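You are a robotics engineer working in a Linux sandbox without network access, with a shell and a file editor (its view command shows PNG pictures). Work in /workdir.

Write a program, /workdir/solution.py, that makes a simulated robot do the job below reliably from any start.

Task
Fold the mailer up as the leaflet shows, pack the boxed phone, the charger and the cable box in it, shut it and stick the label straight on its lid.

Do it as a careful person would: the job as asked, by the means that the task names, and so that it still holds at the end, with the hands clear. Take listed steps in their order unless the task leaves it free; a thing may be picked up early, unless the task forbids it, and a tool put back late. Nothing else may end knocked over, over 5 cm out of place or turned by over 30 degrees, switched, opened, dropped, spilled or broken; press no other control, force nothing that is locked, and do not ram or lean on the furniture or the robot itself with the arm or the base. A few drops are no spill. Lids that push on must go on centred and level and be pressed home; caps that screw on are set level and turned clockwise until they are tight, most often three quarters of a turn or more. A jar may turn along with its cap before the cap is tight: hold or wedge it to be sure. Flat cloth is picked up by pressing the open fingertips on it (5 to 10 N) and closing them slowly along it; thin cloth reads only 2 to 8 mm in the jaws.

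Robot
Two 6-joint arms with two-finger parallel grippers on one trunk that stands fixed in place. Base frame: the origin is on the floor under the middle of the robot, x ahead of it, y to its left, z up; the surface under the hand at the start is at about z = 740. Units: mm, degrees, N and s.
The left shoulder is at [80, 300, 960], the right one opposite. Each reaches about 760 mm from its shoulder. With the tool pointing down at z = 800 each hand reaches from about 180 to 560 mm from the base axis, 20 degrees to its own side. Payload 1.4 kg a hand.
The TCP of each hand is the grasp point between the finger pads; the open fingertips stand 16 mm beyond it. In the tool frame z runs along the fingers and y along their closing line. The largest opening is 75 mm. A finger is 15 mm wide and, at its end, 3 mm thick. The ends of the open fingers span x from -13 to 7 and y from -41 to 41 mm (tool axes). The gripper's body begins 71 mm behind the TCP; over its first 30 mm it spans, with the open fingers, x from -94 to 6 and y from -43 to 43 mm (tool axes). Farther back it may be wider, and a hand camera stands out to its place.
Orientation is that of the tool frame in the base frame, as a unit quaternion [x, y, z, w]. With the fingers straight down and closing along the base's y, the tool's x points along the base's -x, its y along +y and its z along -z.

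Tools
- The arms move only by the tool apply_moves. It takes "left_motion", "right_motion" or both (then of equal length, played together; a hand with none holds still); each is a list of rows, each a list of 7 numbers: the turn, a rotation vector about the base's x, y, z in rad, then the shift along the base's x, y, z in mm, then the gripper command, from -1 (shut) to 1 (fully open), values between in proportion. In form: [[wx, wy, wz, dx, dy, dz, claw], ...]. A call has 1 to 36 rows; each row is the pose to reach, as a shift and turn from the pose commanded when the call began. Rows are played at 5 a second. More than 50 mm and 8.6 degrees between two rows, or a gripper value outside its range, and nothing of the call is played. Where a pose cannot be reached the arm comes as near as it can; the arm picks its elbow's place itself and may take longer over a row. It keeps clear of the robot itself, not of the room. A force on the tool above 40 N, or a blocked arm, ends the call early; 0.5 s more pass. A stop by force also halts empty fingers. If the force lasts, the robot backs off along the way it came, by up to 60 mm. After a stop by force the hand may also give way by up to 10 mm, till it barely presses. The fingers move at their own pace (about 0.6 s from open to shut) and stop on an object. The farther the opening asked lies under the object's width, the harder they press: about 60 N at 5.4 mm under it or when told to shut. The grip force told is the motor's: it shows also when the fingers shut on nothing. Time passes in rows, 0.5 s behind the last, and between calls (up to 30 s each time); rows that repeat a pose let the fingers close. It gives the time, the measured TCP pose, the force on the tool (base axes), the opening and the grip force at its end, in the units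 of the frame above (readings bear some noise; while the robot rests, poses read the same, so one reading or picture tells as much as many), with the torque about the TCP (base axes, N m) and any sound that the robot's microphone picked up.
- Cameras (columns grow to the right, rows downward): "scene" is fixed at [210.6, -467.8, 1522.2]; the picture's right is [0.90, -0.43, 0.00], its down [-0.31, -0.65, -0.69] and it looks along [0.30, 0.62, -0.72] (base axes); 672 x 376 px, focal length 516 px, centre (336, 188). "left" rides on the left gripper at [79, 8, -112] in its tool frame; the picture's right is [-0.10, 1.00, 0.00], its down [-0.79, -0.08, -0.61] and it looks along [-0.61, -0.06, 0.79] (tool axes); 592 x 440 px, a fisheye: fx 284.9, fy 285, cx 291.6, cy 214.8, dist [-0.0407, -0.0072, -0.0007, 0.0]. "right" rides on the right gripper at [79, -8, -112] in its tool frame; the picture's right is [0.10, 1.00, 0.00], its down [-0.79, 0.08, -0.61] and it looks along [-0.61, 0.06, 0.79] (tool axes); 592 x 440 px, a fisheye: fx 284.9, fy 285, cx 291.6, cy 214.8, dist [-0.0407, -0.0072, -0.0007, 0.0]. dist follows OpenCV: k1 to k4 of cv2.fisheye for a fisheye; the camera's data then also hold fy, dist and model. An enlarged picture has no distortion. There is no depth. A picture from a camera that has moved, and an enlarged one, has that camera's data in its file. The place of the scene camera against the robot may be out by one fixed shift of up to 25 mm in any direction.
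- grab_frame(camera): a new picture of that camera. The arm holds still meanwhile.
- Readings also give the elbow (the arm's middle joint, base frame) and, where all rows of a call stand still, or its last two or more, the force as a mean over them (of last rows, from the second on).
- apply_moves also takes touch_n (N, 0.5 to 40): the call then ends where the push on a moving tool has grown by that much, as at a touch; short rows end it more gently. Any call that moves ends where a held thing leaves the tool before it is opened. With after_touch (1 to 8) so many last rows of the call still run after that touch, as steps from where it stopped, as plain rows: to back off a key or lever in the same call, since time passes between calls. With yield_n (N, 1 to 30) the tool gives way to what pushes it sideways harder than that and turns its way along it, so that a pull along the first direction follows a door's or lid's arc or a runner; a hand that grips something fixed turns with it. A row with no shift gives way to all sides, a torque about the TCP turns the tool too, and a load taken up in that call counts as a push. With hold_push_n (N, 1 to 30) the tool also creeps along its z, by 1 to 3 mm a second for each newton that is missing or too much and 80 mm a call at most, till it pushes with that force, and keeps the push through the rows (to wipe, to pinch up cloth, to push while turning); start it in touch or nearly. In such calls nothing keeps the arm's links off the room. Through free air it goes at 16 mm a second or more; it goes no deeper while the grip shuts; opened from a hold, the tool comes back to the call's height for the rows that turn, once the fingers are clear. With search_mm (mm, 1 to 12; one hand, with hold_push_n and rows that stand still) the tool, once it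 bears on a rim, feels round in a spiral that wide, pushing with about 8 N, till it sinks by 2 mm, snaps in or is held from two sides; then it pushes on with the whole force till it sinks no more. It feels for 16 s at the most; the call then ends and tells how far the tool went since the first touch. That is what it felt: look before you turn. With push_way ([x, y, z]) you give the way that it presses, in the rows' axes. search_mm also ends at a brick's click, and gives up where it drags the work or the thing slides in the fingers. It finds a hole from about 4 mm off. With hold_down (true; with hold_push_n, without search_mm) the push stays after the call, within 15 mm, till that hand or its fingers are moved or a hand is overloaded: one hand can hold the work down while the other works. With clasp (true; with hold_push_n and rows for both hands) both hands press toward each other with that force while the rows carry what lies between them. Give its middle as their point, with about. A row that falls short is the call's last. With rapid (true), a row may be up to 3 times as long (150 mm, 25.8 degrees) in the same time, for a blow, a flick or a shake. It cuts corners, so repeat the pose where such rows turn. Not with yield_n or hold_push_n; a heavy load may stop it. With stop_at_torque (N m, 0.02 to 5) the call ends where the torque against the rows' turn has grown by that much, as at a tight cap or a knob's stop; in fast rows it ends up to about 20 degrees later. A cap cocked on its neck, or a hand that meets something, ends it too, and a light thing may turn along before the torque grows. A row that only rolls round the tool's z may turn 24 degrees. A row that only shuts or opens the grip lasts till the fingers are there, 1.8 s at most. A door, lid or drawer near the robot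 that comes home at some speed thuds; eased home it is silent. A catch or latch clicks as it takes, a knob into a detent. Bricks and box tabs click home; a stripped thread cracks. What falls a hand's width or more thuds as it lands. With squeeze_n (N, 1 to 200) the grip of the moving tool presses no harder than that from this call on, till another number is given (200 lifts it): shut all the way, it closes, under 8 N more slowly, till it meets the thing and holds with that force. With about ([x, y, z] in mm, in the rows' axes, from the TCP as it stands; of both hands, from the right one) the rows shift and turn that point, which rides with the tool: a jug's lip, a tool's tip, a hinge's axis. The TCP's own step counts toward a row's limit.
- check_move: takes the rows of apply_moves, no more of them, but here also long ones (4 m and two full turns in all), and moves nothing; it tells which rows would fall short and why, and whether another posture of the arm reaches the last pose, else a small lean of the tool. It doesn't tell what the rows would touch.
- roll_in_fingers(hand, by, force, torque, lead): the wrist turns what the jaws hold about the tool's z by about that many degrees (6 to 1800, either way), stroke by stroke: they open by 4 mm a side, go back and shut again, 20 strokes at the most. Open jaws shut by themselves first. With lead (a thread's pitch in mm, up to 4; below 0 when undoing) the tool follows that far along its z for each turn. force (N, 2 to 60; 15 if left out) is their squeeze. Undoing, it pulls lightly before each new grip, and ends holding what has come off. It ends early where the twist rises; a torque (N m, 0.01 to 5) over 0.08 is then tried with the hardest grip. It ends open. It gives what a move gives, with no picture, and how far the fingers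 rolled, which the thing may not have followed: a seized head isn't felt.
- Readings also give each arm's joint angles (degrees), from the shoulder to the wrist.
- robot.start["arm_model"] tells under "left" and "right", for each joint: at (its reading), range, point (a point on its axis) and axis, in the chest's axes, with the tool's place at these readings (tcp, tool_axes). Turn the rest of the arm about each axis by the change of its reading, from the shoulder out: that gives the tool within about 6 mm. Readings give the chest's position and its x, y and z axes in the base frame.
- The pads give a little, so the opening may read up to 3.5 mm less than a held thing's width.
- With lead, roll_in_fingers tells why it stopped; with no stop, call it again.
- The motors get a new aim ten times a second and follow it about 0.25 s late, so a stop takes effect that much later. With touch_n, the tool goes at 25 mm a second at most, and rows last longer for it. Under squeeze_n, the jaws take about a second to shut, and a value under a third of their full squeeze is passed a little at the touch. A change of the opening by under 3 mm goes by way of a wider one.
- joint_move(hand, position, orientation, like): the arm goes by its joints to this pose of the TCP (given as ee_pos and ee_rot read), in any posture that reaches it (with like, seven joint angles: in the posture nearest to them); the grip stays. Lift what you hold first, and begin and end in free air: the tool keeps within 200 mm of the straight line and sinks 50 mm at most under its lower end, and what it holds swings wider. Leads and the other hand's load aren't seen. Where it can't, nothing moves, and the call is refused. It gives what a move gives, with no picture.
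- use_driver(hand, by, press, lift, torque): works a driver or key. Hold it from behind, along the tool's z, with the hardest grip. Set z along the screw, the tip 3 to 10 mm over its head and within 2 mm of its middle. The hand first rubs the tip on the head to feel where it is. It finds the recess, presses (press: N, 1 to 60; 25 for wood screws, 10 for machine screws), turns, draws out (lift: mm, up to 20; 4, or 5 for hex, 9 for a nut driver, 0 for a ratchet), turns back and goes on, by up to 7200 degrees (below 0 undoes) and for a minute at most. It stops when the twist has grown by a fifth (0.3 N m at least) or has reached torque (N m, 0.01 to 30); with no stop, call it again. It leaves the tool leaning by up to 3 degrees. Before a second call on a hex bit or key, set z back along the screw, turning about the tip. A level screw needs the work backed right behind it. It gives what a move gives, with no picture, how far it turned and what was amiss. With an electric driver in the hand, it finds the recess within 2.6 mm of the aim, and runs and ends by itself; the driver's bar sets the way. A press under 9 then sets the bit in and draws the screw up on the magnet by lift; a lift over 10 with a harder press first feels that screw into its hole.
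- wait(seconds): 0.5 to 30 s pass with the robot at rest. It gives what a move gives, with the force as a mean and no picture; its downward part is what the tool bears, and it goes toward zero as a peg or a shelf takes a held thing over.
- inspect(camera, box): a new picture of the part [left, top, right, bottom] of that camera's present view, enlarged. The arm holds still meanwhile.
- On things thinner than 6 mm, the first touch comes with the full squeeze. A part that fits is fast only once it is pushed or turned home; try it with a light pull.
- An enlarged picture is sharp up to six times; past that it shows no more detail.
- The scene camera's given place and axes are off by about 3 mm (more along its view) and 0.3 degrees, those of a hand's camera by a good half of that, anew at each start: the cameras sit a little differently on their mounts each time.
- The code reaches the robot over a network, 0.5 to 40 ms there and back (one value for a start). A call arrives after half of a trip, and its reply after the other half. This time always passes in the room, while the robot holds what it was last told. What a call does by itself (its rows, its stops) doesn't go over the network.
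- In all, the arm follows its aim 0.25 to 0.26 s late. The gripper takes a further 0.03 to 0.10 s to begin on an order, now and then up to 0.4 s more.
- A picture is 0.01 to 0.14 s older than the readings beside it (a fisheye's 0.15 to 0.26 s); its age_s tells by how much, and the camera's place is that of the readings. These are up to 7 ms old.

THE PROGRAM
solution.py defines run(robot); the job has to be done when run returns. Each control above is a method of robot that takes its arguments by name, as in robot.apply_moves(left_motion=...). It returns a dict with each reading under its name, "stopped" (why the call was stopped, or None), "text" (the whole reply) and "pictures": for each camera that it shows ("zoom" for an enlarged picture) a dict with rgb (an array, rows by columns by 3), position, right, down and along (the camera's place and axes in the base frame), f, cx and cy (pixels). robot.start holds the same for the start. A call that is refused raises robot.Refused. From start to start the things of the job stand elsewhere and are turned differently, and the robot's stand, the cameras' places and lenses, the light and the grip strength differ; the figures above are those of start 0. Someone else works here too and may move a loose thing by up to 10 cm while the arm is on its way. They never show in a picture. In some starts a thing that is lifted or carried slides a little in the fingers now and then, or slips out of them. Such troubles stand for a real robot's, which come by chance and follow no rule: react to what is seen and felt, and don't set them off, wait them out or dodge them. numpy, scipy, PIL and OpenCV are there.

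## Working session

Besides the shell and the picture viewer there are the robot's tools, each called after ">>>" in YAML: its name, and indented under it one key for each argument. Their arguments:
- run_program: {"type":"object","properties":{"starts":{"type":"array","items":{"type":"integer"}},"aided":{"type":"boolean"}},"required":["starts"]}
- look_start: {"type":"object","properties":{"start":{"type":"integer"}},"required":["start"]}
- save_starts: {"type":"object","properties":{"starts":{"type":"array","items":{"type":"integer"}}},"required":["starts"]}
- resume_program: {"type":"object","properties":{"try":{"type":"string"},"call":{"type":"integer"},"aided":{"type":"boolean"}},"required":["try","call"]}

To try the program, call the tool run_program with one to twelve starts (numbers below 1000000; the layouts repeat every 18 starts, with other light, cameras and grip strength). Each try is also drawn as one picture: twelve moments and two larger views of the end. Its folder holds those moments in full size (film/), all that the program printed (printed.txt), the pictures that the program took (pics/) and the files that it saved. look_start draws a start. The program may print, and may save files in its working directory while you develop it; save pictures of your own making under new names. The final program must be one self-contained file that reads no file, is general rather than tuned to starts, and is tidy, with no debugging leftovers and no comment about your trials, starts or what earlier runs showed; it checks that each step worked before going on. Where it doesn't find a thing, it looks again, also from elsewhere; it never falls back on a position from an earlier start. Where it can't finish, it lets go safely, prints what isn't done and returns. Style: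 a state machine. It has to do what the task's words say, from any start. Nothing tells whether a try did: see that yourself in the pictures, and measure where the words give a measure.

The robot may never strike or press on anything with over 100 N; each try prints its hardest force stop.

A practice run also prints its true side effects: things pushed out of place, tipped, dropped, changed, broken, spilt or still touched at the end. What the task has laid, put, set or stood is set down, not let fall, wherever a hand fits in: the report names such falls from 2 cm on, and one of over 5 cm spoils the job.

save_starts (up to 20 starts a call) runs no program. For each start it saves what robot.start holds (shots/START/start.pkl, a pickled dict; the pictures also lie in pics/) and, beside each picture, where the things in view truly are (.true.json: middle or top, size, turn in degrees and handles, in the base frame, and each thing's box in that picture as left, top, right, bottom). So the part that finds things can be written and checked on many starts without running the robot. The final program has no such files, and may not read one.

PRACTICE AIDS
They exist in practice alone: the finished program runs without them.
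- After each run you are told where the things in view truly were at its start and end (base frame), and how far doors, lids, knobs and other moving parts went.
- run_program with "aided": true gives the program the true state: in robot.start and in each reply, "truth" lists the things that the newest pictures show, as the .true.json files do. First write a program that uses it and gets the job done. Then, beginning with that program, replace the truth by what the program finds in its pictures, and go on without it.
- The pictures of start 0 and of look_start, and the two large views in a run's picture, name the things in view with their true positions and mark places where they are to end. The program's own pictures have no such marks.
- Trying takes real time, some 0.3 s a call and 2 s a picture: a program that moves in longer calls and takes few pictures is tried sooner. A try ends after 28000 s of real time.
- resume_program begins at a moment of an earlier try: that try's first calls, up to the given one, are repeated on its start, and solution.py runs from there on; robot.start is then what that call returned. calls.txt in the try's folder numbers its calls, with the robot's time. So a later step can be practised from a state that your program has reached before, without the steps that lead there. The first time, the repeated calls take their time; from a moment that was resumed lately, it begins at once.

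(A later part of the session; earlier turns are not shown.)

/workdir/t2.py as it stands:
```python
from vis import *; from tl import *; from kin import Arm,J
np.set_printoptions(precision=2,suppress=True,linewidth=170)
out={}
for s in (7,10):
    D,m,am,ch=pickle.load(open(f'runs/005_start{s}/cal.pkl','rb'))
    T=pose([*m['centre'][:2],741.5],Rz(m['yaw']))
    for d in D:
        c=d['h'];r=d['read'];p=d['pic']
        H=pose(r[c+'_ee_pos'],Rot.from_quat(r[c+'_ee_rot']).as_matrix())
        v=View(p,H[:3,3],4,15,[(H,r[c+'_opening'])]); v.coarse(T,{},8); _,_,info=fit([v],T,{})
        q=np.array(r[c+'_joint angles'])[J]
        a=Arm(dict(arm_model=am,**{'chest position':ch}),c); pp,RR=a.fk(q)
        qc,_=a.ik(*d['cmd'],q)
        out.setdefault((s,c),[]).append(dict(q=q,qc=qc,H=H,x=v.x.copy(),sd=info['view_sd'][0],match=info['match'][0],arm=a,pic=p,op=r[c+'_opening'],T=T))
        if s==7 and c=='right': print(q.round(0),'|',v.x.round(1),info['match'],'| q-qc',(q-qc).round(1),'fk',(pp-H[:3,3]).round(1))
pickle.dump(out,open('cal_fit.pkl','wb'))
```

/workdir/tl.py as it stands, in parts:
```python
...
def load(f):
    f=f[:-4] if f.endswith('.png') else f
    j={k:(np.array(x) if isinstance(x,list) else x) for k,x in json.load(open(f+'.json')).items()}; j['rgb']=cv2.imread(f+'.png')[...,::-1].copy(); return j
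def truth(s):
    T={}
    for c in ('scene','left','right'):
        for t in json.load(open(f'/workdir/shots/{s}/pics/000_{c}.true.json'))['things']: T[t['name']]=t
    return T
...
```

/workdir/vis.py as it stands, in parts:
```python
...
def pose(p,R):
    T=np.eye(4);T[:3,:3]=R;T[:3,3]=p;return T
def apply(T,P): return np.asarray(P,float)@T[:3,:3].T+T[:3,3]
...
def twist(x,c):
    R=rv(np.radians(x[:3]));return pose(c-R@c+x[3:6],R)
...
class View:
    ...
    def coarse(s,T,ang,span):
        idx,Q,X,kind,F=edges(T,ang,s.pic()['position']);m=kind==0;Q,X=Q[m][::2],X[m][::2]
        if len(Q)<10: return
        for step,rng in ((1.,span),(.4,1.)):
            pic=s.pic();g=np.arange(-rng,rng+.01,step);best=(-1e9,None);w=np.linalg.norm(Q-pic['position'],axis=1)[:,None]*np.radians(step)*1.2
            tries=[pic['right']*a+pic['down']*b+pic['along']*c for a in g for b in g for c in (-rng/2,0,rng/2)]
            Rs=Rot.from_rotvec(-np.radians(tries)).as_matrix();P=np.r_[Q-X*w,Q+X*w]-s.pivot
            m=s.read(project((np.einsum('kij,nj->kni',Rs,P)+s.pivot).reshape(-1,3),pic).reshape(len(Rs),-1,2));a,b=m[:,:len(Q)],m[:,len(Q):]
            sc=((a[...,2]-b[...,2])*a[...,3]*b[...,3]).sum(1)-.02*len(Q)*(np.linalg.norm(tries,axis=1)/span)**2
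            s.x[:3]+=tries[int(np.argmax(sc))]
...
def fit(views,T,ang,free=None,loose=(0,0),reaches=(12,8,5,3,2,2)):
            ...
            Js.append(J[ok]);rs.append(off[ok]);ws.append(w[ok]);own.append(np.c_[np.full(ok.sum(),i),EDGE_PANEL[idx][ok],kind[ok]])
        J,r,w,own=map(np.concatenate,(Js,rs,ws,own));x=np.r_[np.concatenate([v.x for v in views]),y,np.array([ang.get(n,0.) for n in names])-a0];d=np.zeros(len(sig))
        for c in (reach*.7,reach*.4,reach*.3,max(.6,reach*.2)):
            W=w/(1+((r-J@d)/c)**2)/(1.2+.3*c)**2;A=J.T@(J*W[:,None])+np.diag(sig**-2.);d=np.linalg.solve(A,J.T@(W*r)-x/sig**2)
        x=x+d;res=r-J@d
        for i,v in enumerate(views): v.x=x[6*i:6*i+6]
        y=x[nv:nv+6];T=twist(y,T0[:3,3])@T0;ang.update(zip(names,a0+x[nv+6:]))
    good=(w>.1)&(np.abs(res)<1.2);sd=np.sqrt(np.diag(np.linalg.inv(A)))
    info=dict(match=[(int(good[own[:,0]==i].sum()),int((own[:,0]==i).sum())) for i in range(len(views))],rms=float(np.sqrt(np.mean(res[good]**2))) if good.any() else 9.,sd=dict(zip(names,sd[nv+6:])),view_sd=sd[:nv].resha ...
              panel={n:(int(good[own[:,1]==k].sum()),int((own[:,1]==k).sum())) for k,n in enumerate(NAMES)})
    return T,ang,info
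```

```bash
cd /workdir; sed -i "s/view_sd=sd\[:nv\].reshape(-1,6),/view_sd=sd[:nv].reshape(-1,6),A=A,/" vis.py; sed -i "s/match=info\['match'\]\[0\],arm=a/match=info['match'][0],A=info['A'][:6,:6],arm=a/; s/if s==7 and c=='right'/if 0/" t2.py; python3 t2.py; cat > t3.py <<'E'
from vis import *; from tl import *; from kin import Arm,J
from scipy.optimize import least_squares
np.set_printoptions(precision=2,suppress=True,linewidth=190)
out=pickle.load(open('cal_fit.pkl','rb'))
def gtorque(a,q):
    p,R,P,A=a.fk(q,True)
    ms=[(1.4,(P[1]+P[2])/2,2),(1.0,(P[2]+P[3])/2,3),(.45,P[3]*.3+P[4]*.7,4),(.4,P[5],5),(.65,p+R@[-40,0,-95],6)]
    return np.array([sum(m*np.cross(c-P[i],[0,0,-9.81])@A[i] for m,c,k in ms if i<k)/1000 for i in range(6)])
def run(terms,verbose=False):
  for s in (7,10):
    def res(z,ret=False):
        Tm=twist(np.r_[0,0,z[0],z[1],z[2],0],np.array([400,0,741.]));r=[z[:3]/[.3,.4,.4]];k=3;E=[];par={}
        for c in ('left','right'):
            pr={}
            for t,sg in terms.items(): pr[t]=z[k:k+6];r.append(z[k:k+6]/sg);k+=6
            par[c]=pr
            for d in out[s,c]:
                a=d['arm'];q=d['q'];dq=np.zeros(6);tg=d.setdefault('tg',None)
                if tg is None: tg=d['tg']=gtorque(a,q)
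                if 'off' in pr:dq+=pr['off']
                if 'comp' in pr:dq+=pr['comp']*tg
                if 'dir' in pr:dq+=pr['dir']*np.sign(d['qc']-q)
                if 'lash' in pr:dq+=pr['lash']*np.tanh(tg/.05)
                if 'gain' in pr:dq+=pr['gain']*(q-a.q0)/50
                Dm=pose(*a.fk(q+dq))
                if 'tool' in pr:Dm=Dm@twist(pr['tool'],np.zeros(3))
                Dm=Dm@np.linalg.inv(pose(*a.fk(q)))
                if 'base' in pr:Dm=twist(pr['base'],a.p[0])@Dm
                Dm=Tm@Dm;c0=d['H'][:3,3]
                e=np.r_[np.degrees(Rot.from_matrix(Dm[:3,:3]).as_rotvec()),apply(Dm,c0)-c0]-d['x'];E.append(e)
                if 'L' not in d: d['L']=np.linalg.cholesky(np.linalg.inv(np.linalg.inv(d['A'])+np.diag([.05]*3+[.4]*3)**2)).T
                r.append(d['L']@e)
        if ret: return np.array(E),par
        return np.concatenate(r)
    o=least_squares(res,np.zeros(3+12*len(terms)),loss='soft_l1',f_scale=2,max_nfev=12);E,par=res(o.x,True)
    print(list(terms),s,'cost %.0f'%o.cost,'rms',np.sqrt((E**2).mean(0)),'med',np.median(abs(E),0))
    if verbose:
        for c in par:
            for t in par[c]: print('     ',c,t,par[c][t])
run(dict(off=4),1)
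run(dict(off=4,tool=np.r_[1,1,1,2,2,2]),1)
run(dict(off=4,tool=np.r_[1,1,1,2,2,2],comp=1,dir=1,lash=1,gain=1),1)
E
python3 t3.py
```

```text
['off'] 7 cost 1848 rms [0.58 0.58 0.44 3.42 2.67 3.61] med [0.29 0.29 0.36 1.35 1.31 0.91]
      left off [ 0.35 -0.45  1.33 -1.01  0.18 -2.9 ]
      right off [ 0.51  1.82 -2.65  3.96  4.22 -0.66]
['off'] 10 cost 1187 rms [0.37 0.38 0.4  1.72 1.64 1.06] med [0.3  0.29 0.3  1.15 1.21 0.57]
      left off [ 1.09  0.02  0.33 -1.36 -0.61 -2.09]
      right off [-1.47 -0.05  0.57  2.25  0.36 -0.24]
['off', 'tool'] 7 cost 1652 rms [0.5  0.64 0.44 2.92 2.77 3.4 ] med [0.23 0.33 0.29 1.16 1.31 0.61]
      left off [ 0.41  0.15  1.42 -1.44  0.08 -2.69]
      left tool [-0.23 -0.23  0.25 -0.01 -0.48 -5.32]
      right off [ 0.45  2.55 -3.02  3.72  3.7  -0.42]
      right tool [ 0.58  0.01 -0.15  2.59  0.67 -4.83]
['off', 'tool'] 10 cost 971 rms [0.35 0.46 0.38 1.44 1.61 0.92] med [0.28 0.3  0.29 0.72 1.18 0.58]
      left off [ 1.14  0.81  0.4  -2.19 -0.91 -2.13]
      left tool [-0.18  0.03 -0.01  0.07  0.76 -6.64]
      right off [-1.64  0.34  0.68  1.72  0.06 -0.12]
      right tool [ 0.23  0.27 -0.19  0.64  0.99 -3.34]
['off', 'tool', 'comp', 'dir', 'lash', 'gain'] 7 cost 1096 rms [0.52 0.43 0.27 2.46 2.5  3.47] med [0.18 0.2  0.15 0.59 0.74 0.83]
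      left off [ 0.24 -0.02 -0.19 -0.84 -0.   -1.58]
      left tool [-0.13 -0.15  1.5   0.18  0.06  0.06]
      left comp [-0.    0.03  0.08  0.33  0.12 -0.  ]
      left dir [-0.14 -0.09 -0.08 -0.29 -0.23 -0.28]
      left lash [ 0.   -0.02 -0.19  0.04  0.01 -0.06]
      left gain [-0.34 -0.09  0.01 -0.36 -0.26 -0.23]
      right off [ 0.11  0.49 -0.4   1.44  3.77 -0.7 ]
      right tool [ 0.46  0.24 -0.46  0.51 -0.29 -0.07]
      right comp [ 0.    0.1  -0.4   1.39  0.07 -0.02]
      right dir [-0.22 -0.07 -0.08 -0.34 -0.3  -0.36]
      right lash [ 0.    0.49 -0.39  1.43  0.14 -0.47]
      right gain [-0.55 -0.36 -0.39 -0.13 -0.09 -0.06]
['off', 'tool', 'comp', 'dir', 'lash', 'gain'] 10 cost 361 rms [0.19 0.26 0.2  0.82 0.74 0.86] med [0.17 0.11 0.13 0.49 0.54 0.57]
      left off [ 0.36 -0.38  1.3  -2.36 -0.83 -1.67]
      left tool [-0.08 -0.14  0.64  0.54  0.77 -0.69]
      left comp [ 0.   -0.01 -0.2   0.27  0.31 -0.01]
      left dir [-0.12 -0.07 -0.06 -0.29 -0.2  -0.31]
      left lash [ 0.   -0.24  0.85  0.2  -0.   -0.16]
      left gain [-0.14  0.12 -0.67 -0.79 -0.41 -0.29]
      right off [-0.94  0.66 -0.68  0.84  0.02 -0.14]
      right tool [ 0.29  0.18 -0.33  0.7   0.44 -0.82]
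      right comp [ 0.    0.02 -0.01  0.21 -0.33 -0.06]
      right dir [-0.17 -0.05  0.03 -0.12 -0.3  -0.37]
      right lash [-0.    0.42 -0.44  1.25 -0.07 -1.39]
      right gain [-0.69 -1.01 -0.29 -0.65 -0.46 -0.09]
```

```bash
cd /workdir
cat > t4.py <<'E'
from vis import *; from tl import *; from kin import Arm,J
np.set_printoptions(precision=2,suppress=True,linewidth=190)
for s in (7,10):
    D,m,am,ch=pickle.load(open(f'runs/005_start{s}/cal.pkl','rb'))
    for c in ('left','right'):
        a=Arm(dict(arm_model=am,**{'chest position':ch}),c);X=[];Y=[]
        for d in D:
            if d['h']!=c: continue
            r=d['read'];q=np.array(r[c+'_joint angles'])[J];qc,_=a.ik(*d['cmd'],q)
            p,R,P,A=a.fk(q,True);Jm=np.vstack([np.cross(A,p-P).T/1000,A.T])
            Y.append(Jm.T@np.r_[r[c+'_ft_force'],r[c+'_torque']]);X.append(np.radians(q-qc))
        X,Y=np.array(X),np.array(Y)
        F=np.array([np.polyfit(X[:,j],Y[:,j],1) for j in range(6)])
        print(s,c,'K',F[:,0],'bias',F[:,1],'res',(Y-X*F[:,0]-F[:,1]).std(0))
        print('      lag',np.degrees(np.percentile(X,10,0)),np.degrees(np.percentile(X,90,0)),'tau',np.percentile(Y,10,0),np.percentile(Y,90,0))
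print(D[0]['read'])
E
python3 t4.py
```

```text
7 left K [ 13.38 -30.14 122.04 -76.59   8.44  -3.65] bias [-0.04  0.28  0.03  0.25  0.03  0.01] res [0.57 0.81 0.72 1.13 0.17 0.21]
      lag [-0.33 -1.25 -1.34 -1.06 -0.76 -0.78] [0.33 1.72 1.27 1.39 0.73 0.82] tau [-0.95 -0.95 -2.63 -1.91 -0.19 -0.23] [0.62 1.79 3.13 2.33 0.26 0.26]
7 right K [ 30.67 -27.95 110.19 -82.22   0.65  10.4 ] bias [-0.01  0.08 -0.65 -0.37  0.05 -0.01] res [0.67 0.99 1.16 1.53 0.23 0.21]
      lag [-0.43 -1.43 -0.97 -1.18 -0.89 -0.83] [0.39 1.76 1.67 0.83 0.78 0.72] tau [-1.02 -1.3  -2.7  -2.18 -0.2  -0.27] [0.68 1.72 3.43 2.53 0.34 0.3 ]
10 left K [ 41.97 -22.38 130.43 -95.32   3.91  -1.52] bias [-0.05 -0.07  0.42  0.64 -0.05  0.04] res [0.56 0.78 0.82 1.1  0.2  0.2 ]
      lag [-0.35 -1.16 -1.21 -0.54 -0.81 -0.82] [0.53 1.65 0.95 1.27 0.92 0.89] tau [-0.77 -1.17 -2.67 -1.93 -0.29 -0.22] [0.7  1.19 3.   2.2  0.2  0.32]
10 right K [ 64.03 -20.43 125.46 -65.05  -5.11   7.92] bias [ 0.19  0.07 -0.52  0.04  0.03 -0.05] res [0.49 0.7  0.9  1.23 0.2  0.18]
      lag [-0.5  -1.41 -0.63 -1.17 -0.96 -0.77] [0.34 1.35 1.49 0.97 0.84 0.91] tau [-0.51 -0.79 -2.5  -1.67 -0.15 -0.3 ] [0.81 1.08 2.99 2.19 0.32 0.26]
{'right_ee_pos': [398.0, -139.3, 872.7], 'right_ee_rot': [-0.077, 0.946, 0.031, 0.313], 'right_ft_force': [6.0, 4.8, 0.2], 'right_mean force': [4.61, 3.68, -0.58], 'right_torque': [0.05, 0.12, 0.02], 'right_opening': 75.0, 'right_gripper_force': 0.0, 'right_joint angles': [28.3, 7.2, 0.0, 127.4, 10.1, 100.7, 15.6], 'right_elbow': [106.9, -275.0, 1221.8], "right joints allow a turn about the tool's z of": [100.0, -140.0]}
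```

```bash
cd /workdir; mkdir -p src; cat > src/a_geom.py <<'E'
import numpy as np
import cv2
from scipy.spatial.transform import Rotation

HANDS = ("left", "right")
OTHER = {"left": "right", "right": "left"}
SIDE = {"left": 1, "right": -1}
UP = np.array([0.0, 0.0, 1.0])
DOWN = np.diag([-1.0, 1.0, -1.0])


# ---------------------------------------------------------------- geometry

def vec(*values):
    return np.array(values, float)


def unit(v):
    v = np.asarray(v, float)
    return v / (np.linalg.norm(v) + 1e-12)


def cross(a, b):
    return np.stack([a[..., 1] * b[..., 2] - a[..., 2] * b[..., 1],
                     a[..., 2] * b[..., 0] - a[..., 0] * b[..., 2],
                     a[..., 0] * b[..., 1] - a[..., 1] * b[..., 0]], -1)


def turn(v):
    """Rotation matrix of a rotation vector in degrees."""
    return cv2.Rodrigues(np.radians(np.asarray(v, float)))[0]


def turn_of(R):
    """Rotation vector, in degrees, of a rotation matrix."""
    return np.degrees(Rotation.from_matrix(R).as_rotvec())


def yaw_turn(angle):
    return turn([0, 0, angle])


def wrap(angle, period=360.0):
    return (angle + period / 2) % period - period / 2


def polar(angle):
    return vec(np.cos(np.radians(angle)), np.sin(np.radians(angle)), 0)


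def heading(v):
    return np.degrees(np.arctan2(v[1], v[0]))


def pose(p, R=None):
    T = np.eye(4)
    T[:3, 3] = p
    if R is not None:
        T[:3, :3] = R
    return T


def inverse(T):
    return pose(-T[:3, :3].T @ T[:3, 3], T[:3, :3].T)


def apply(T, P):
    return np.asarray(P, float) @ T[:3, :3].T + T[:3, 3]


def twist(x, centre):
    """Turn x[:3] (degrees) about centre, then shift x[3:]."""
    R = turn(x[:3])
    return pose(centre - R @ centre + x[3:6], R)


def blend(A, B, f):
    return pose(A[:3, 3] + (B[:3, 3] - A[:3, 3]) * f, turn(turn_of(B[:3, :3] @ A[:3, :3].T) * f) @ A[:3, :3])


def gap(A, B):
    """Distance and angle between two poses."""
    cosine = (np.sum(A[:3, :3] * B[:3, :3]) - 1) / 2
    return np.linalg.norm(A[:3, 3] - B[:3, 3]), np.degrees(np.arccos(np.clip(cosine, -1, 1)))


def axes(z, y):
    """Tool orientation with the fingers along z, closing as nearly along y as can be."""
    z = unit(z)
    y = unit(np.asarray(y, float) - z * (z @ y))
    return np.column_stack([cross(y, z), y, z])


def inside(poly, Q):
    a, b = poly[None], np.roll(poly, -1, 0)[None]
    x, y = Q[:, None, 0], Q[:, None, 1]
    straddles = (a[..., 1] > y) != (b[..., 1] > y)
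    left_of = x < (b[..., 0] - a[..., 0]) * (y - a[..., 1]) / (b[..., 1] - a[..., 1] + 1e-12) + a[..., 0]
    return (straddles & left_of).sum(1) % 2 == 1


def project(P, pic):
    d = np.atleast_2d(P) - pic["position"]
    x, y, z = d @ pic["right"], d @ pic["down"], d @ pic["along"]
    if "dist" in pic:
        r = np.hypot(x, y) + 1e-9
        t = np.minimum(np.arctan2(r, z), 1.7)
        scale = t * np.polyval([*pic["dist"][::-1], 1], t * t) / r
    else:
        scale = 1 / np.maximum(z, 1.0)
    return np.column_stack([pic["f"] * scale * x + pic["cx"], pic.get("fy", pic["f"]) * scale * y + pic["cy"]])


def rays(px, pic):
    px = np.atleast_2d(px).astype(float)
    x, y = (px[:, 0] - pic["cx"]) / pic["f"], (px[:, 1] - pic["cy"]) / pic.get("fy", pic["f"])
    z = np.ones_like(x)
    if "dist" in pic:
        r = t = np.hypot(x, y) + 1e-9
        for _ in range(8):
            t = np.minimum(r / np.polyval([*pic["dist"][::-1], 1], t * t), 1.7)
        x, y, z = x / r * np.sin(t), y / r * np.sin(t), np.cos(t)
    d = np.outer(x, pic["right"]) + np.outer(y, pic["down"]) + np.outer(z, pic["along"])
    return d / np.linalg.norm(d, axis=1)[:, None]


def on_plane(px, pic, z):
    d = rays(px, pic)
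    return pic["position"] + d * ((z - pic["position"][2]) / np.minimum(d[:, 2], -1e-3))[:, None]


def moved(pic, D):
    out = dict(pic, position=apply(D, pic["position"]))
    for key in ("right", "down", "along"):
        out[key] = D[:3, :3] @ pic[key]
    return out


# ---------------------------------------------------------------- the mailer's panels
# Mailer frame: u along the long side, v from the front wall toward the lid, w up; the origin is in the
# middle of the card's thickness. Hinge angles are 0 when flat and grow as a panel folds inward.

HALF_CARD = 1.5


def make_panels():
    def mirrored(half):
        return half + [(-u, v) for u, v in half[::-1]]

    def arc(centre, radius, first, last, count):
        return [tuple(centre + radius * polar(a)[:2]) for a in np.linspace(first, last, count)]

    table = {
        "base": (None, None, None, mirrored([(96.2, -57.5), (96.2, 57.5)])),
        "front": ("base", (0, -57.5), (0, -1), mirrored(arc((0, -116.3), 10, 90, 0, 4) + [(93, -116.3), (93, -57.5)])),
        "back": ("base", (0, 57.5), (0, 1), mirrored([(93, 57.5), (93, 116.6)])),
        "lid": ("back", (0, 116.6), (0, 1), mirrored([(85.2, 116.6), (85.2, 228.3)])),
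        "flap": ("lid", (0, 228.3), (0, 1), mirrored([(80.4, 228.3)] + arc((58.4, 258.2), 22, 0, 90, 5)))}
    ear = vec((93, 60.4), (142, 60.4), (146.3, 64.5), (146.3, 98.4), (121, 112), (93, 114))
    wing = vec((85.2, 119), (95, 121), (106.5, 128.5), (117, 139), (135, 166.5), (135, 203.3), (85.2, 220.5))
    for end, s in (("R", 1), ("L", -1)):
        def strip(u0, v0, u1, v1):
            return [(s * u0, -v0), (s * u1, -v1), (s * u1, v1), (s * u0, v0)]
        table["front ear" + end] = ("front", (93 * s, 0), (s, 0), ear * (s, -1))
        table["back ear" + end] = ("back", (93 * s, 0), (s, 0), ear * (s, 1))
        table["wing" + end] = ("lid", (84.9 * s, 0), (s, 0), wing * (s, 1))
        table["outer" + end] = ("base", (96.2 * s, 0), (s, 0), strip(96.2, 58.5, 155.4, 58.5))
        table["top" + end] = ("outer" + end, (155.4 * s, 0), (s, 0), strip(155.4, 54.7, 162.1, 54.7))
        table["inner" + end] = ("top" + end, (162.1 * s, 0), (s, 0), strip(162.1, 54.7, 219, 52))
    panels = {}
    for name, (parent, hinge, out, poly) in table.items():
        poly = np.array(poly, float)
        u, v = poly.T
        anticlockwise = (u * np.roll(v, -1) - v * np.roll(u, -1)).sum() > 0
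        panels[name] = {"parent": parent, "poly": poly if anticlockwise else poly[::-1], "carries": []}
        if parent:
            panels[name].update(hinge=vec(*hinge, 0), out=vec(*out, 0), axis=cross(vec(*out, 0), UP))
    for k, name in enumerate(panels):
        while name:
            panels[name]["carries"].append(k)
            name = panels[name]["parent"]
    return panels


PANELS = make_panels()
NAMES = list(PANELS)
HINGES = NAMES[1:]
CUT, SLOT = -1, -2


def edge_samples(step=5.0):
    """Points along all cuts and creases: their panel, what lies across (a panel, CUT or SLOT), place, way out."""
    rows = []
    for k, name in enumerate(NAMES):
        poly = PANELS[name]["poly"]
        for a, b in zip(poly, np.roll(poly, -1, 0)):
            length = np.linalg.norm(b - a)
            out = vec(b[1] - a[1], a[0] - b[0]) / max(length, 1e-9)
            count = int(length / step + 0.25)
            for f in (np.arange(count) + 0.5) / max(count, 1):
                p = a + (b - a) * f
                across = [j for j, n in enumerate(NAMES) if j != k and inside(PANELS[n]["poly"], p[None] + 0.7 * out)[0]]
                if not across or NAMES[across[0]] == PANELS[name]["parent"]:
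                    rows.append((k, across[0] if across else CUT, *p, 0, *out, 0))
    for s in (1, -1):
        for v in (-39, -33, -27, -21, 21, 27, 33, 39):
            rows += [(0, SLOT, 87.3 * s, v, 0, s, 0, 0), (0, SLOT, 92 * s, v, 0, -s, 0, 0)]
    rows = np.array(rows)
    return rows[:, 0].astype(int), rows[:, 1].astype(int), rows[:, 2:5], rows[:, 5:8]


EDGE_PANEL, EDGE_ACROSS, EDGE_AT, EDGE_OUT = edge_samples()
AGAINST_ROOM, AGAINST_CARD, CREASE = 0, 1, 2


def panel_frames(T, angles):
    frames = {"base": T}
    for name in HINGES:
        panel = PANELS[name]
        R = turn(panel["axis"] * angles.get(name, 0.0))
        frames[name] = frames[panel["parent"]] @ pose(panel["hinge"] - R @ panel["hinge"], R)
    return frames


def cast(frames, eye, P):
    """For each panel, the fraction of the way from eye to P at which the ray meets it (inf: it misses)."""
    out = np.full((len(NAMES), len(P)), np.inf)
    for k, name in enumerate(NAMES):
        R, poly = frames[name][:3, :3], PANELS[name]["poly"]
        e, d = (eye - frames[name][:3, 3]) @ R, (P - eye) @ R
        s = -e[2] / np.where(np.abs(d[:, 2]) < 1e-9, 1e-9, d[:, 2])
        Q = e[:2] + s[:, None] * d[:, :2]
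        hit = (s > 0) & (Q >= poly.min(0)).all(1) & (Q <= poly.max(0)).all(1)
        if hit.any():
            hit[hit] = inside(poly, Q[hit])
        out[k, hit] = s[hit]
    return out


def visible_edges(frames, eye, panels=None):
    """Edge points seen from eye: their panel, place, way out across the line of sight, and kind."""
    pick = np.ones(len(EDGE_AT), bool) if panels is None else np.isin(EDGE_PANEL, panels)
    panel, across = EDGE_PANEL[pick], EDGE_ACROSS[pick]
    M = np.array([frames[name] for name in NAMES])
    R = M[panel, :3, :3]
    P = np.einsum("nij,nj->ni", R, EDGE_AT[pick]) + M[panel, :3, 3]
    out, normal = np.einsum("nij,nj->ni", R, EDGE_OUT[pick]), R[:, :, 2]
    distance = np.linalg.norm(eye - P, axis=1)
    sight = (eye - P) / distance[:, None]
    X = cross(cross(normal, out), sight)
    X *= (np.sign((X * out).sum(1)) / (np.linalg.norm(X, axis=1) + 1e-9))[:, None]
    normal2 = M[np.maximum(across, 0), :3, 2]
    facing, facing2, bend = (normal * sight).sum(1), (normal2 * sight).sum(1), (normal * normal2).sum(1)
    rim = (across >= 0) & (facing * facing2 < 0)
    fold = (across >= 0) & ~rim
    mitre = np.where(facing > 0, np.maximum(1 + bend, 0.5), np.sqrt(2 + 2 * bend + 1e-6))
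    lift = np.where(fold[:, None], (normal + normal2) / mitre[:, None], normal) * np.sign(facing)[:, None]
    Q = P + HALF_CARD * np.where(rim[:, None], X, lift)
    both = np.abs([facing, facing2])
    keep = (np.where(rim, both.max(0), np.where(fold, both.min(0), both[0])) > 0.12) & ~(fold & (bend > 0.8))
    panel, across, Q, X, fold, distance = (a[keep] for a in (panel, across, Q, X, fold, distance))
    count = len(Q)
    meets = cast(frames, eye, np.concatenate([Q + 2 * X, Q - X])).reshape(len(NAMES), 2, count)
    meets[panel, :, np.arange(count)] = np.inf
    meets[np.where(across >= 0, across, panel), :, np.arange(count)] = np.inf
    seen = ~((meets - 1) * distance < -4).any((0, 1))
    kind = np.where(fold, CREASE, np.where(np.isfinite(meets[:, 0]).any(0) & (across != SLOT), AGAINST_CARD, AGAINST_ROOM))
    return panel[seen], Q[seen], X[seen], kind[seen]


def gripper_hulls(opening):
    """Convex pieces of a gripper, in its tool frame."""
    hulls = []
    for s in (1, -1):
        def section(z, x0, thick):
            return [(x, s * (opening / 2 + y), z) for x in (x0, 7) for y in (0, thick)]
        hulls += [section(16, -5, 2) + section(-9, -28, 5.5), section(-9, -28, 5.5) + section(-40, -57, 18),
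                  section(-40, -57, 18) + section(-57, -94, 26) + section(-71, -94, 26)]
    hulls.append([(x, y, z) for x in (-94, 7) for y in (-46, 46) for z in (-66, -101)])
    hulls.append([(x, y, z) for x in (-75, -13) for y in (-31, 31) for z in (-101, -200)])
    return [np.array(h, float) for h in hulls]

E
cat > src/b_arm.py <<'E'

# ---------------------------------------------------------------- the arms

JOINTS = [0, 1, 3, 4, 5, 6]
FRICTION = vec(0.35, 1.5, 1.3, 1.0, 0.7, 0.65)      # degrees by which a joint trails its command
LASH = vec(0.15, 0.07, 0.06, 0.27, 0.25, 0.33)      # degrees by which a link trails its motor
STIFFNESS = vec(80, 80, 80, 10, 10, 10)             # N m per radian
TIP = vec(1, 0, 16)                                 # middle of the shut fingers' end, tool frame


class Arm:
    """Kinematics of one arm, with its readings and the joint angles that it is commanded to."""

    def __init__(self, start, hand):
        model, chest = start["arm_model"][hand], vec(*start["chest position"])
        self.hand = hand
        self.rest = np.array(model["at"], float)[JOINTS]
        self.low, self.high = np.array(model["range"], float)[JOINTS].T
        self.points = np.array(model["point"], float)[JOINTS] + chest
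        self.axes = np.array([unit(model["axis"][j]) for j in JOINTS])
        self.tool = pose(chest + model["tcp"], Rotation.from_matrix(np.array(model["tool_axes"]).T).as_matrix())
        self.read(start)
        self.command = self.q.copy()
        self.way = np.zeros(6)
        self.grip = self.opening

    def read(self, reply):
        self.reading = pose(reply[self.hand + "_ee_pos"], Rotation.from_quat(reply[self.hand + "_ee_rot"]).as_matrix())
        self.q = np.array(reply[self.hand + "_joint angles"], float)[JOINTS]
        self.opening = reply[self.hand + "_opening"]
        self.force = vec(*reply.get(self.hand + "_mean force", reply[self.hand + "_ft_force"]))

    def chain(self, q):
        """The tool's pose, and a point on and the direction of each joint's axis."""
        R, t, points, directions = np.eye(3), np.zeros(3), np.empty((6, 3)), np.empty((6, 3))
        for j in range(6):
            points[j], directions[j] = R @ self.points[j] + t, R @ self.axes[j]
            R = R @ turn(self.axes[j] * (q[j] - self.rest[j]))
            t = points[j] - R @ self.points[j]
        return pose(t, R) @ self.tool, points, directions

    def forward(self, q):
        return self.chain(q)[0]

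    def jacobian(self, q, at):
        """Turn (degrees) and shift of the point at (mm) for a degree of each joint."""
        _, points, directions = self.chain(q)
        return np.vstack([directions.T, np.radians(cross(directions, at - points)).T])

    def solve(self, T, q):
        """Joint angles near q that give the pose T, or None."""
        q = np.array(q, float)
        for _ in range(30):
            now, points, directions = self.chain(q)
            error = np.concatenate([3 * np.degrees(cv2.Rodrigues(T[:3, :3] @ now[:3, :3].T)[0].ravel()), T[:3, 3] - now[:3, 3]])
            if error @ error < 0.003:
                return q
            J = np.vstack([3 * directions.T, np.radians(cross(directions, now[:3, 3] - points)).T])
            step = np.linalg.solve(J.T @ J + 0.01 * np.eye(6), J.T @ error)
            q = np.clip(q + step * min(1, 25 / np.abs(step).max()), self.low - 20, self.high + 20)
        return None

    def margin(self, q):
        """Degrees left to the nearest joint limit, a stretched elbow counted as one."""
        return min((q - self.low).min(), (self.high - q).min(), q[2] - 22)

E
cat > src/c_world.py <<'E'

# ---------------------------------------------------------------- what the pictures tell

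class View:
    """A picture with the maps that edges are looked for in."""

    def __init__(self, camera, pic, hands, q=None, way=None):
        self.camera, self.raw, self.q, self.way = camera, pic, q, way
        self.hands = hands
        self.rest = np.zeros(6)
        self.colour = cv2.GaussianBlur(pic["rgb"].astype(np.float32), (0, 0), 0.7)
        r, g, b = self.colour.transpose(2, 0, 1)
        total = r + g + b + 25
        hue = (g - b) / np.maximum(r - b, 4)
        card = (np.clip(((r - b) / total - 0.03) / 0.05, 0, 1) * np.clip((hue - 0.4) / 0.08, 0, 1)
                * np.clip((0.95 - hue) / 0.1, 0, 1) * np.clip((total - 110) / 40, 0, 1))
        warmth = (r - b) / 110 / np.sqrt(np.maximum(cv2.blur(total, (9, 9)), 100) / 400)
        self.maps = np.dstack([np.sqrt(total / 400), warmth, card, self.unmasked()]).astype(np.float32)

    def unmasked(self):
        pic = self.raw
        mask = np.zeros(pic["rgb"].shape[:2], np.uint8)
        for T, opening in self.hands:
            for hull in gripper_hulls(opening):
                P = apply(T, hull)
                P = np.concatenate([p + (P - p) * f for p in P for f in (0.25, 0.5, 1)])
                P = P[(P - pic["position"]) @ pic["along"] > 5]
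                if len(P) > 3:
                    cv2.fillConvexPoly(mask, cv2.convexHull(np.clip(project(P, pic), -3000, 3000).astype(np.int32)), 1)
        free = 1 - cv2.dilate(mask, np.ones((7, 7), np.uint8))
        free[:2] = free[-2:] = free[:, :2] = free[:, -2:] = 0
        if "dist" in pic:
            y, x = np.mgrid[:free.shape[0], :free.shape[1]]
            free[np.hypot(x - pic["cx"], y - pic["cy"]) > 0.98 * pic["f"]] = 0
        return free

    def sample(self, px):
        grid = px.astype(np.float32).reshape(-1, px.shape[-2], 2)
        return cv2.remap(self.maps, grid[..., 0], grid[..., 1], cv2.INTER_LINEAR).reshape(*px.shape[:-1], 4)

    def edge_strength(self, pic, Q, X, kind, reach):
        """Across each edge point: offsets in pixels, the strength of an edge there, usable or not, pixels per mm."""
        p = project(Q, pic)
        n = 2 * (project(Q + 0.5 * X, pic) - p)
        scale = np.linalg.norm(n, axis=1) + 1e-9
        t = np.arange(-reach - 4, reach + 4.01, 0.5)
        m = self.sample(p[:, None] + (n / scale[:, None])[:, None] * t[None, :, None])
        count = len(t) - 16

        def at(d, channel):
            return m[:, 8 + d:8 + d + count, channel]
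        light, warm, beyond = at(-2, 0) - at(2, 0), at(-2, 1) - at(2, 1), at(8, 2)
        free = np.minimum(np.minimum(at(-6, 3), at(6, 3)), at(0, 3)) > 0.99
        outline = (np.maximum(warm, 0) + 0.5 * np.maximum(light, 0) + 0.3 * np.maximum(-light, 0) * (1 - beyond)) * (1 - 0.6 * beyond)
        strength = np.where(kind[:, None] == AGAINST_ROOM, outline, 1.5 * np.hypot(light, 0.5 * warm))
        return t[8:8 + count], strength * (0.1 + 0.9 * at(-6, 2)) * free, free[:, count // 2], scale


class World:
    """Kalman filter over the arms' joint offsets, the cameras' mounts, the mailer's place and its hinge angles."""

    OFFSET = {"left": slice(0, 6), "right": slice(12, 18)}
    MOUNT = {"left": slice(6, 12), "right": slice(18, 24), "scene": slice(24, 30)}
    MAILER = slice(30, 34)                                  # yaw, x, y, height of the table
    HINGE = {name: 34 + k for k, name in enumerate(HINGES)}
    SIZE = 34 + len(HINGES)
    HAND_SCATTER = vec(0.22, 0.22, 0.22, 0.8, 0.8, 0.8)     # of a hand about its calibrated pose

    def __init__(self, arms):
        self.arms = arms
        self.x = np.zeros(self.SIZE)
        self.x[33] = 740.0
        arm = [0.8, 0.8, 1.2, 2.5, 2.5, 2.5, 0.2, 0.2, 0.2, 0.8, 0.8, 0.8]
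        self.P = np.diag(vec(*arm, *arm, 0.3, 0.3, 0.3, 14, 14, 14, 5, 20, 20, 1, *[0.05] * len(HINGES)) ** 2)

    @property
    def table(self):
        return self.x[33]

    @property
    def mailer(self):
        return pose(self.x[31:34] + HALF_CARD * UP, yaw_turn(self.x[30]))

    @property
    def angles(self):
        return {name: self.x[k] for name, k in self.HINGE.items()}

    def frames(self, **changed):
        return panel_frames(self.mailer, {**self.angles, **changed})

    def doubt(self, name):
        return np.sqrt(self.P[self.HINGE[name], self.HINGE[name]])

    def reset(self, k, value, sigma):
        self.x[k] = value
        self.P[k, :] = self.P[:, k] = 0
        self.P[k, k] = sigma ** 2

    def expect(self, name, angle, sigma):
        self.reset(self.HINGE[name], angle, sigma)

    def loosen(self, turn_sigma, shift_sigma):
        """The mailer may have moved by about this much."""
        self.P[[30, 31, 32], [30, 31, 32]] += vec(turn_sigma, shift_sigma, shift_sigma) ** 2

    def true_joints(self, hand, q, way):
        return q + self.x[self.OFFSET[hand]] - LASH * way

    def tool(self, hand):
        arm = self.arms[hand]
        return self.correction(hand, arm.q, arm.way) @ arm.reading

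    def correction(self, hand, q, way):
        arm = self.arms[hand]
        return arm.forward(self.true_joints(hand, q, way)) @ inverse(arm.forward(q))

    def placed(self, view):
        """The picture with its camera's best known place, the point it turns about, and how the state moves it."""
        J = np.zeros((6, self.SIZE))
        mount = self.MOUNT[view.camera]
        if view.camera == "scene":
            J[:, mount] = np.eye(6)
            return moved(view.raw, twist(self.x[mount], view.raw["position"])), view.raw["position"], J
        arm, q = self.arms[view.camera], self.true_joints(view.camera, view.q, view.way)
        T = arm.forward(q)
        R, centre = T[:3, :3], T[:3, 3]
        pic = moved(view.raw, T @ inverse(arm.forward(view.q)))
        J[:, self.OFFSET[view.camera]] = arm.jacobian(q, centre)
        J[:3, mount.start:mount.start + 3] = J[3:, mount.start + 3:mount.stop] = R
        J[3:, mount.start:mount.start + 3] = np.radians(cross(R.T, centre - pic["position"])).T
        return moved(pic, twist(J[:, mount] @ self.x[mount] + view.rest, centre)), centre, J

    def pic(self, view):
        return self.placed(view)[0]

    def support(self, views, frames, panels=None, reach=1.5):
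        """How well the pictures show the edges of these panels: above 0 for each point with an edge, below without."""
        total = 0.0
        for view in views:
            pic = self.pic(view)
            _, Q, X, kind = visible_edges(frames, pic["position"], panels)
            if len(Q):
                _, strength, free, _ = view.edge_strength(pic, Q, X, kind, reach)
                full = np.where(kind == AGAINST_ROOM, 0.3, 0.15)
                total += ((np.minimum(strength.max(1) / full, 1) - 0.35) * np.where(kind == AGAINST_ROOM, 1, 0.6) * free).sum()
        return total

    def scan(self, views, name, low, high, step=3.0, panels=None):
        """Set a hinge to the angle within low..high that the pictures support best."""
        tried = np.arange(low, high + 0.1, step)
        panels = PANELS[name]["carries"] if panels is None else panels
        scores = [self.support(views, self.frames(**{name: a}), panels, 2.0) for a in tried]
        best = int(np.argmax(scores))
        if scores[best] > 1.5:
            self.expect(name, tried[best], 2 * step)
        return scores[best]

    def aim(self, view, span):
        """Turn a picture's camera by up to span degrees so that the mailer's outline comes to lie on the card's."""
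        pic, centre, _ = self.placed(view)
        _, Q, X, kind = visible_edges(self.frames(), pic["position"])
        Q, X = Q[kind == AGAINST_ROOM][::2], X[kind == AGAINST_ROOM][::2]
        if len(Q) < 10:
            return
        for step, extent in ((1.0, span), (0.4, 1.0)):
            pic = self.pic(view)
            grid = np.arange(-extent, extent + 0.01, step)
            tried = np.array([pic["right"] * a + pic["down"] * b + pic["along"] * c
                              for a in grid for b in grid for c in (-extent / 2, 0, extent / 2)])
            width = np.linalg.norm(Q - pic["position"], axis=1)[:, None] * np.radians(step) * 1.2
            turns = Rotation.from_rotvec(-np.radians(tried)).as_matrix()
            P = np.einsum("kij,nj->kni", turns, np.concatenate([Q - X * width, Q + X * width]) - centre) + centre
            m = view.sample(project(P.reshape(-1, 3), pic).reshape(len(tried), -1, 2))
            within, beyond = m[:, :len(Q)], m[:, len(Q):]
            score = ((within[..., 2] - beyond[..., 2]) * within[..., 3] * beyond[..., 3]).sum(1)
            view.rest[:3] += tried[np.argmax(score - 0.02 * len(Q) * (np.linalg.norm(tried, axis=1) / span) ** 2)]

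    def edge_equations(self, views, reach):
        """For each usable edge point: how the unknowns move it, its offset from the edge found, its weight, its panel."""
        frames, parts = self.frames(), []
        for i, view in enumerate(views):
            pic, centre, by_state = self.placed(view)
            panel, Q, X, kind = visible_edges(frames, pic["position"])
            if not len(Q):
                continue
            t, strength, free, scale = view.edge_strength(pic, Q, X, kind, reach)
            peak = np.zeros(strength.shape, bool)
            peak[:, 1:-1] = (strength[:, 1:-1] >= strength[:, :-2]) & (strength[:, 1:-1] > strength[:, 2:])
            score = np.minimum(strength, 0.5) * peak * np.exp(-0.72 * (t / reach) ** 2)
            rows, j = np.arange(len(Q)), np.clip(score.argmax(1), 1, len(t) - 2)
            before, at, after = strength[rows, j - 1], strength[rows, j], strength[rows, j + 1]
            offset = t[j] + 0.25 * np.clip((before - after) / np.minimum(before - 2 * at + after, -1e-6), -1, 1)
            weight = np.clip((score[rows, j] > 0) * (at - 0.03) / 0.15, 0, 1) * np.where(kind == AGAINST_ROOM, 1, 0.35)
            G = X * scale[:, None]
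            by_camera = -np.hstack([np.radians(cross(Q - centre, G)), G])
            J = np.zeros((len(Q), self.SIZE + 6 * len(views)))
            J[:, :self.SIZE] = by_camera @ by_state
            J[:, self.SIZE + 6 * i:self.SIZE + 6 * i + 6] = by_camera
            J[:, self.MAILER] = np.column_stack([np.radians(cross(Q - frames["base"][:3, 3], G)[:, 2]), G])
            for name, k in self.HINGE.items():
                carried, F = np.isin(panel, PANELS[name]["carries"]), frames[name]
                swing = cross(F[:3, :3] @ PANELS[name]["axis"], Q[carried] - apply(F, PANELS[name]["hinge"]))
                J[carried, k] = np.radians((swing * G[carried]).sum(1))
            parts.append((J[free], offset[free], weight[free], panel[free]))
        return [np.concatenate(part) for part in zip(*parts)]

    def fit(self, views, reaches=(8, 5, 3, 2, 2), scatter=1.0):
        """Update the state from the mailer's edges in the views. Returns the edge points found and looked for, by panel."""
        sigma = np.concatenate([self.HAND_SCATTER * (scatter if v.camera != "scene" else 1e-3) for v in views])
        size = self.SIZE + len(sigma)
        prior = np.zeros((size, size))
        prior[:self.SIZE, :self.SIZE] = np.linalg.inv(self.P)
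        prior[self.SIZE:, self.SIZE:] = np.diag(sigma ** -2.0)
        mean = np.concatenate([self.x, np.zeros(len(sigma))])
        found = sought = np.zeros(len(NAMES), int)
        A = prior
        for reach in reaches:
            equations = self.edge_equations(views, reach)
            if not equations:
                break
            J, offset, weight, panel = equations
            x = np.concatenate([self.x] + [v.rest for v in views])
            step = np.zeros(size)
            for width in (0.7 * reach, 0.4 * reach, 0.3 * reach, max(0.6, 0.2 * reach)):
                W = weight / (1 + ((offset - J @ step) / width) ** 2) / (1.2 + 0.3 * width) ** 2
                A = J.T @ (J * W[:, None]) + prior
                step = np.linalg.solve(A, J.T @ (W * offset) - prior @ (x - mean))
            x += step
            self.x = x[:self.SIZE]
            for view, rest in zip(views, x[self.SIZE:].reshape(-1, 6)):
                view.rest = rest
            good = (weight > 0.05) & (np.abs(offset - J @ step) < 1.3)
            found, sought = np.bincount(panel[good], minlength=len(NAMES)), np.bincount(panel, minlength=len(NAMES))
        self.P = np.linalg.inv(A)[:self.SIZE, :self.SIZE]
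        self.P = (self.P + self.P.T) / 2
        return found, sought

E
cat > src/d_rig.py <<'E'

# ---------------------------------------------------------------- moving and looking

class Trouble(Exception):
    """A step did not go as planned."""


class Stop:
    """A pose on a hand's way, with the opening of its fingers and the force that it is to press with."""

    def __init__(self, T, grip=None, press=(0, 0, 0)):
        self.T, self.grip, self.press = T, grip, vec(*press)


def tip_at(p, R, tip=TIP):
    """Tool pose with orientation R that puts the tool point tip at p."""
    return pose(p - R @ tip, R)


class Rig:
    """Moves the hands to true poses, making up for the joints' offsets and friction, and takes the pictures."""

    def __init__(self, robot):
        self.robot = robot
        self.arms = {hand: Arm(robot.start, hand) for hand in HANDS}
        self.world = World(self.arms)
        self.goal = {hand: None for hand in HANDS}
        self.heard = ""

    def here(self, hand):
        return self.goal[hand] or Stop(self.world.tool(hand))

    def densify(self, hand, stops, speed):
        """The stops joined by straight lines of the fingertip, in steps of one row."""
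        rows, last, grip = [], self.here(hand), self.arms[hand].grip
        for stop in stops:
            A, B = last.T @ pose(TIP), stop.T @ pose(TIP)
            distance, angle = gap(A, B)
            count = max(1, int(np.ceil(max(distance / (speed / 5), angle / 7.0) - 0.05)))
            grip = grip if stop.grip is None else stop.grip
            for f in np.arange(1, count + 1) / count:
                rows.append(Stop(blend(A, B, f) @ pose(-TIP), grip, last.press + (stop.press - last.press) * f))
            last = stop
        return rows

    def commands(self, hand, rows):
        """Joint commands for the rows: ahead of the wanted angles by the friction, and by what the press takes."""
        arm, offset = self.arms[hand], self.world.x[World.OFFSET[hand]]
        way, q, out = arm.way.copy(), self.world.true_joints(hand, arm.q, arm.way), []
        if self.goal[hand] is not None and self.goal[hand].press.any():
            q = arm.solve(self.goal[hand].T, q)
        turned_at = q.copy()
        for row in rows:
            q = arm.solve(row.T, q)
            if q is None or arm.margin(q - offset) < 0:
                raise Trouble(f"the {hand} arm cannot reach {row.T[:3, 3].round()}")
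            moving = np.abs(q - turned_at) > 0.12
            way = np.where(moving, np.sign(q - turned_at), way)
            turned_at = np.where(moving, q, turned_at)
            torque = np.degrees(arm.jacobian(q, apply(row.T, TIP))[3:].T @ row.press) / 1000
            command = q - offset + (FRICTION + LASH) * way + np.degrees(torque / STIFFNESS)
            out.append((np.clip(command, arm.low + 0.3, arm.high - 0.3), row.grip, way))
        return out

    def move(self, speed=150.0, hold=1, **stops):
        """Take each hand named through its stops, at speed mm a second."""
        rows = {hand: self.densify(hand, way, speed) for hand, way in stops.items()}
        plans = {hand: self.commands(hand, rows[hand]) for hand in rows}
        for hand in rows:
            self.goal[hand] = rows[hand][-1]
        self.play(plans, hold)

    def play(self, plans, hold=1, **options):
        """Send joint commands (angles, opening, way of each joint) as rows of poses, split where a row is too long."""
        length = max(map(len, plans.values())) + hold
        plans = {hand: plan + plan[-1:] * (length - len(plan)) for hand, plan in plans.items()}
        last = {hand: self.arms[hand].command for hand in plans}
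        rows = []
        for k in range(length):
            count = 1
            for hand, plan in plans.items():
                distance, angle = gap(self.arms[hand].forward(last[hand]), self.arms[hand].forward(plan[k][0]))
                count = max(count, int(max(distance / 47, angle / 8.1)) + 1)
            for f in np.arange(1, count + 1) / count:
                rows.append({hand: (last[hand] + (plan[k][0] - last[hand]) * f, *plan[k][1:]) for hand, plan in plans.items()})
            last = {hand: plan[k][0] for hand, plan in plans.items()}
        for first in range(0, len(rows), 36):
            self.send(rows[first:first + 36], options)

    def send(self, rows, options):
        motions = {}
        for hand in rows[0]:
            arm = self.arms[hand]
            start = arm.forward(arm.command)
            motions[hand + "_motion"] = []
            for row in rows:
                T = arm.forward(row[hand][0])
                step = [*np.radians(turn_of(T[:3, :3] @ start[:3, :3].T)), *(T[:3, 3] - start[:3, 3])]
                motions[hand + "_motion"].append([float(x) for x in (*step, np.clip(row[hand][1] / 37.5 - 1, -1, 1))])
        reply = self.robot.apply_moves(**motions, **options)
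        self.take(reply)
        for hand, (command, grip, way) in rows[-1].items():
            arm = self.arms[hand]
            arm.command, arm.grip, arm.way = command, grip, way
            if reply["stopped"]:
                arm.command, self.goal[hand] = arm.q.copy(), None
        if reply["stopped"]:
            raise Trouble(f"the move was stopped: {reply['stopped']}")

    def take(self, reply):
        for arm in self.arms.values():
            arm.read(reply)
        self.heard += " ".join(line for line in reply["text"].splitlines() if "sound" in line or "heard" in line)

    def view(self, camera, pic=None):
        pic = pic or self.robot.grab_frame(camera=camera)["pictures"][camera]
        if camera == "scene":
            return View(camera, pic, [(self.world.tool(hand), self.arms[hand].opening) for hand in HANDS])
        arm, other = self.arms[camera], OTHER[camera]
        hands = [(arm.reading, arm.opening),
                 (arm.reading @ inverse(self.world.tool(camera)) @ self.world.tool(other), self.arms[other].opening)]
        return View(camera, pic, hands, arm.q.copy(), arm.way.copy())

E
cat > build.sh <<'E'
#!/bin/bash
cd /workdir; cat src/[a-z]_*.py > core.py
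E
chmod +x build.sh; ./build.sh
cat > dbg.py <<'E'
from core import *
import pickle, json, os
np.set_printoptions(precision=1,suppress=True,linewidth=170)
TN={'front wall':'front','back wall':'back','lid':'lid','tuck flap':'flap'}
for n,e in (('right','R'),('left','L')):
    TN.update({f'{n} front ear':'front ear'+e,f'{n} back ear':'back ear'+e,f'{n} lid wing':'wing'+e,f'{n} outer wall':'outer'+e,f'{n} wall top':'top'+e,f'{n} inner wall':'inner'+e})
def draw(pic,frames,scale=1):
    im=cv2.resize(pic['rgb'][...,::-1],None,fx=scale,fy=scale,interpolation=cv2.INTER_CUBIC)
    _,Q,X,kind=visible_edges(frames,pic['position'])
    for p,k in zip(project(Q,pic),kind):
        if np.abs(p).max()<2000: cv2.circle(im,(int((p[0]+.5)*scale*4-2),int((p[1]+.5)*scale*4-2)),3,[(0,0,255),(0,255,0),(255,0,0)][k],-1,cv2.LINE_AA,2)
    return im
class Spy:
    """wraps robot: keeps the newest truth, counts calls"""
    def __init__(s,robot,n=0): s.r=robot; s.start=robot.start; s.Refused=robot.Refused; s.truth={}; s.fresh={}; s.n=n; s.note(robot.start); s.last=robot.start
    def note(s,r):
        t=r.get('truth')
        if t is None: return
        if isinstance(t,dict): t=t['things']
        s.fresh={x['name']:x for x in t}; s.truth.update(s.fresh)
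    def __getattr__(s,k):
        f=getattr(s.r,k)
        def g(**kw):
            r=f(**kw); s.n+=1; s.note(r)
            if 'clock' in r: s.last=r
            if r.get('stopped'): print('STOPPED',s.n,r['stopped'])
            ex=[l for l in r['text'].splitlines() if not l.startswith(('left','right','chest','clock','taken')) and 'times; it has' not in l]
            if ex: print('TEXT',s.n,ex)
            return r
        return g
    def angles(s,fresh=True): return {TN[n[7:]]:round(t['now']) for n,t in (s.fresh if fresh else s.truth).items() if n[7:] in TN}
    def mailer(s):
        m=s.truth['mailer']; return m['centre'],m['yaw'],m['tilt']
def tip(rig,h): return apply(inverse(rig.world.mailer),apply(rig.world.tool(h),TIP))
def save_state(rig,name):
    r=rig.robot; rig.robot=None; pickle.dump((rig,r.n,r.truth),open(name,'wb')); rig.robot=r; print('saved',name,'call',r.n)
def load_state(robot,name):
    rig,n,t=pickle.load(open(name,'rb')); rig.robot=Spy(robot,n); rig.robot.truth={**t,**rig.robot.truth}; return rig
E
cat > solution.py <<'E'
import sys; sys.path.insert(0,'/workdir')
from dbg import *
def lean(az,tilt,roll): return yaw_turn(az)@turn([0,-tilt,0])@yaw_turn(roll)@DOWN
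def run(robot):
    robot=Spy(robot); rig=Rig(robot); w=rig.world
    m=robot.truth['mailer']; w.x[30:33]=[m['yaw'],*m['centre'][:2]]
    vs=[rig.view(c,robot.start['pictures'][c]) for c in ('left','right','scene')]
    for v in vs: w.aim(v,8 if v.camera!='scene' else 2)
    v=vs[2]; w.x[27:30]=cross(np.radians(v.rest[:3]),w.mailer[:3,3]-v.raw['position']); v.rest[:]=0
    f,s=w.fit(vs,(12,8,5,3,2,2)); print(f.sum(),s.sum(),w.x[:34])
    for tilt,roll,p in ((25,50,(380,120,850)),(20,-40,(340,110,840)),(30,0,(400,90,830))):
        rig.move(**{h:[Stop(pose(vec(*p)*[1,SIDE[h],1],lean(-35*SIDE[h],tilt,roll*SIDE[h])),0)] for h in HANDS})
        for h in HANDS: print(h,'miss',w.tool(h)[:3,3]-rig.goal[h].T[:3,3],rig.arms[h].q)
        vs=[rig.view(c) for c in HANDS]
        for v in vs: w.aim(v,3)
        f,s=w.fit(vs); print(f.sum(),s.sum(),w.x[:34],[v.rest for v in vs])
    save_state(rig,'s0.pkl')
    M=w.mailer
    # stiffness: left presses on base
    R=lean(-45,20,0)
    rig.move(right=[Stop(tip_at(apply(M,[220,-40,100]),lean(20,15,0)))],left=[Stop(tip_at(apply(M,[-10,0,30]),R))])
    for z,F in ((10,0),(5,0),(1.5,0),(1.5,3),(1.5,6),(1.5,10),(1.5,15),(1.5,6),(1.5,0)):
        rig.move(speed=50,hold=3,left=[Stop(tip_at(apply(M,[-10,0,z]),R),0,(0,0,-F))])
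        a=rig.arms['left']; print(z,F,tip(rig,'left'),a.force,a.command-a.q)
        if F in (0,10):
            v=rig.view('left'); x,P=w.x.copy(),w.P.copy(); f,s=w.fit([v],scatter=4); print('   ',f.sum(),s.sum(),v.rest); w.x,w.P=x,P
E
```

```text
(no output)
```

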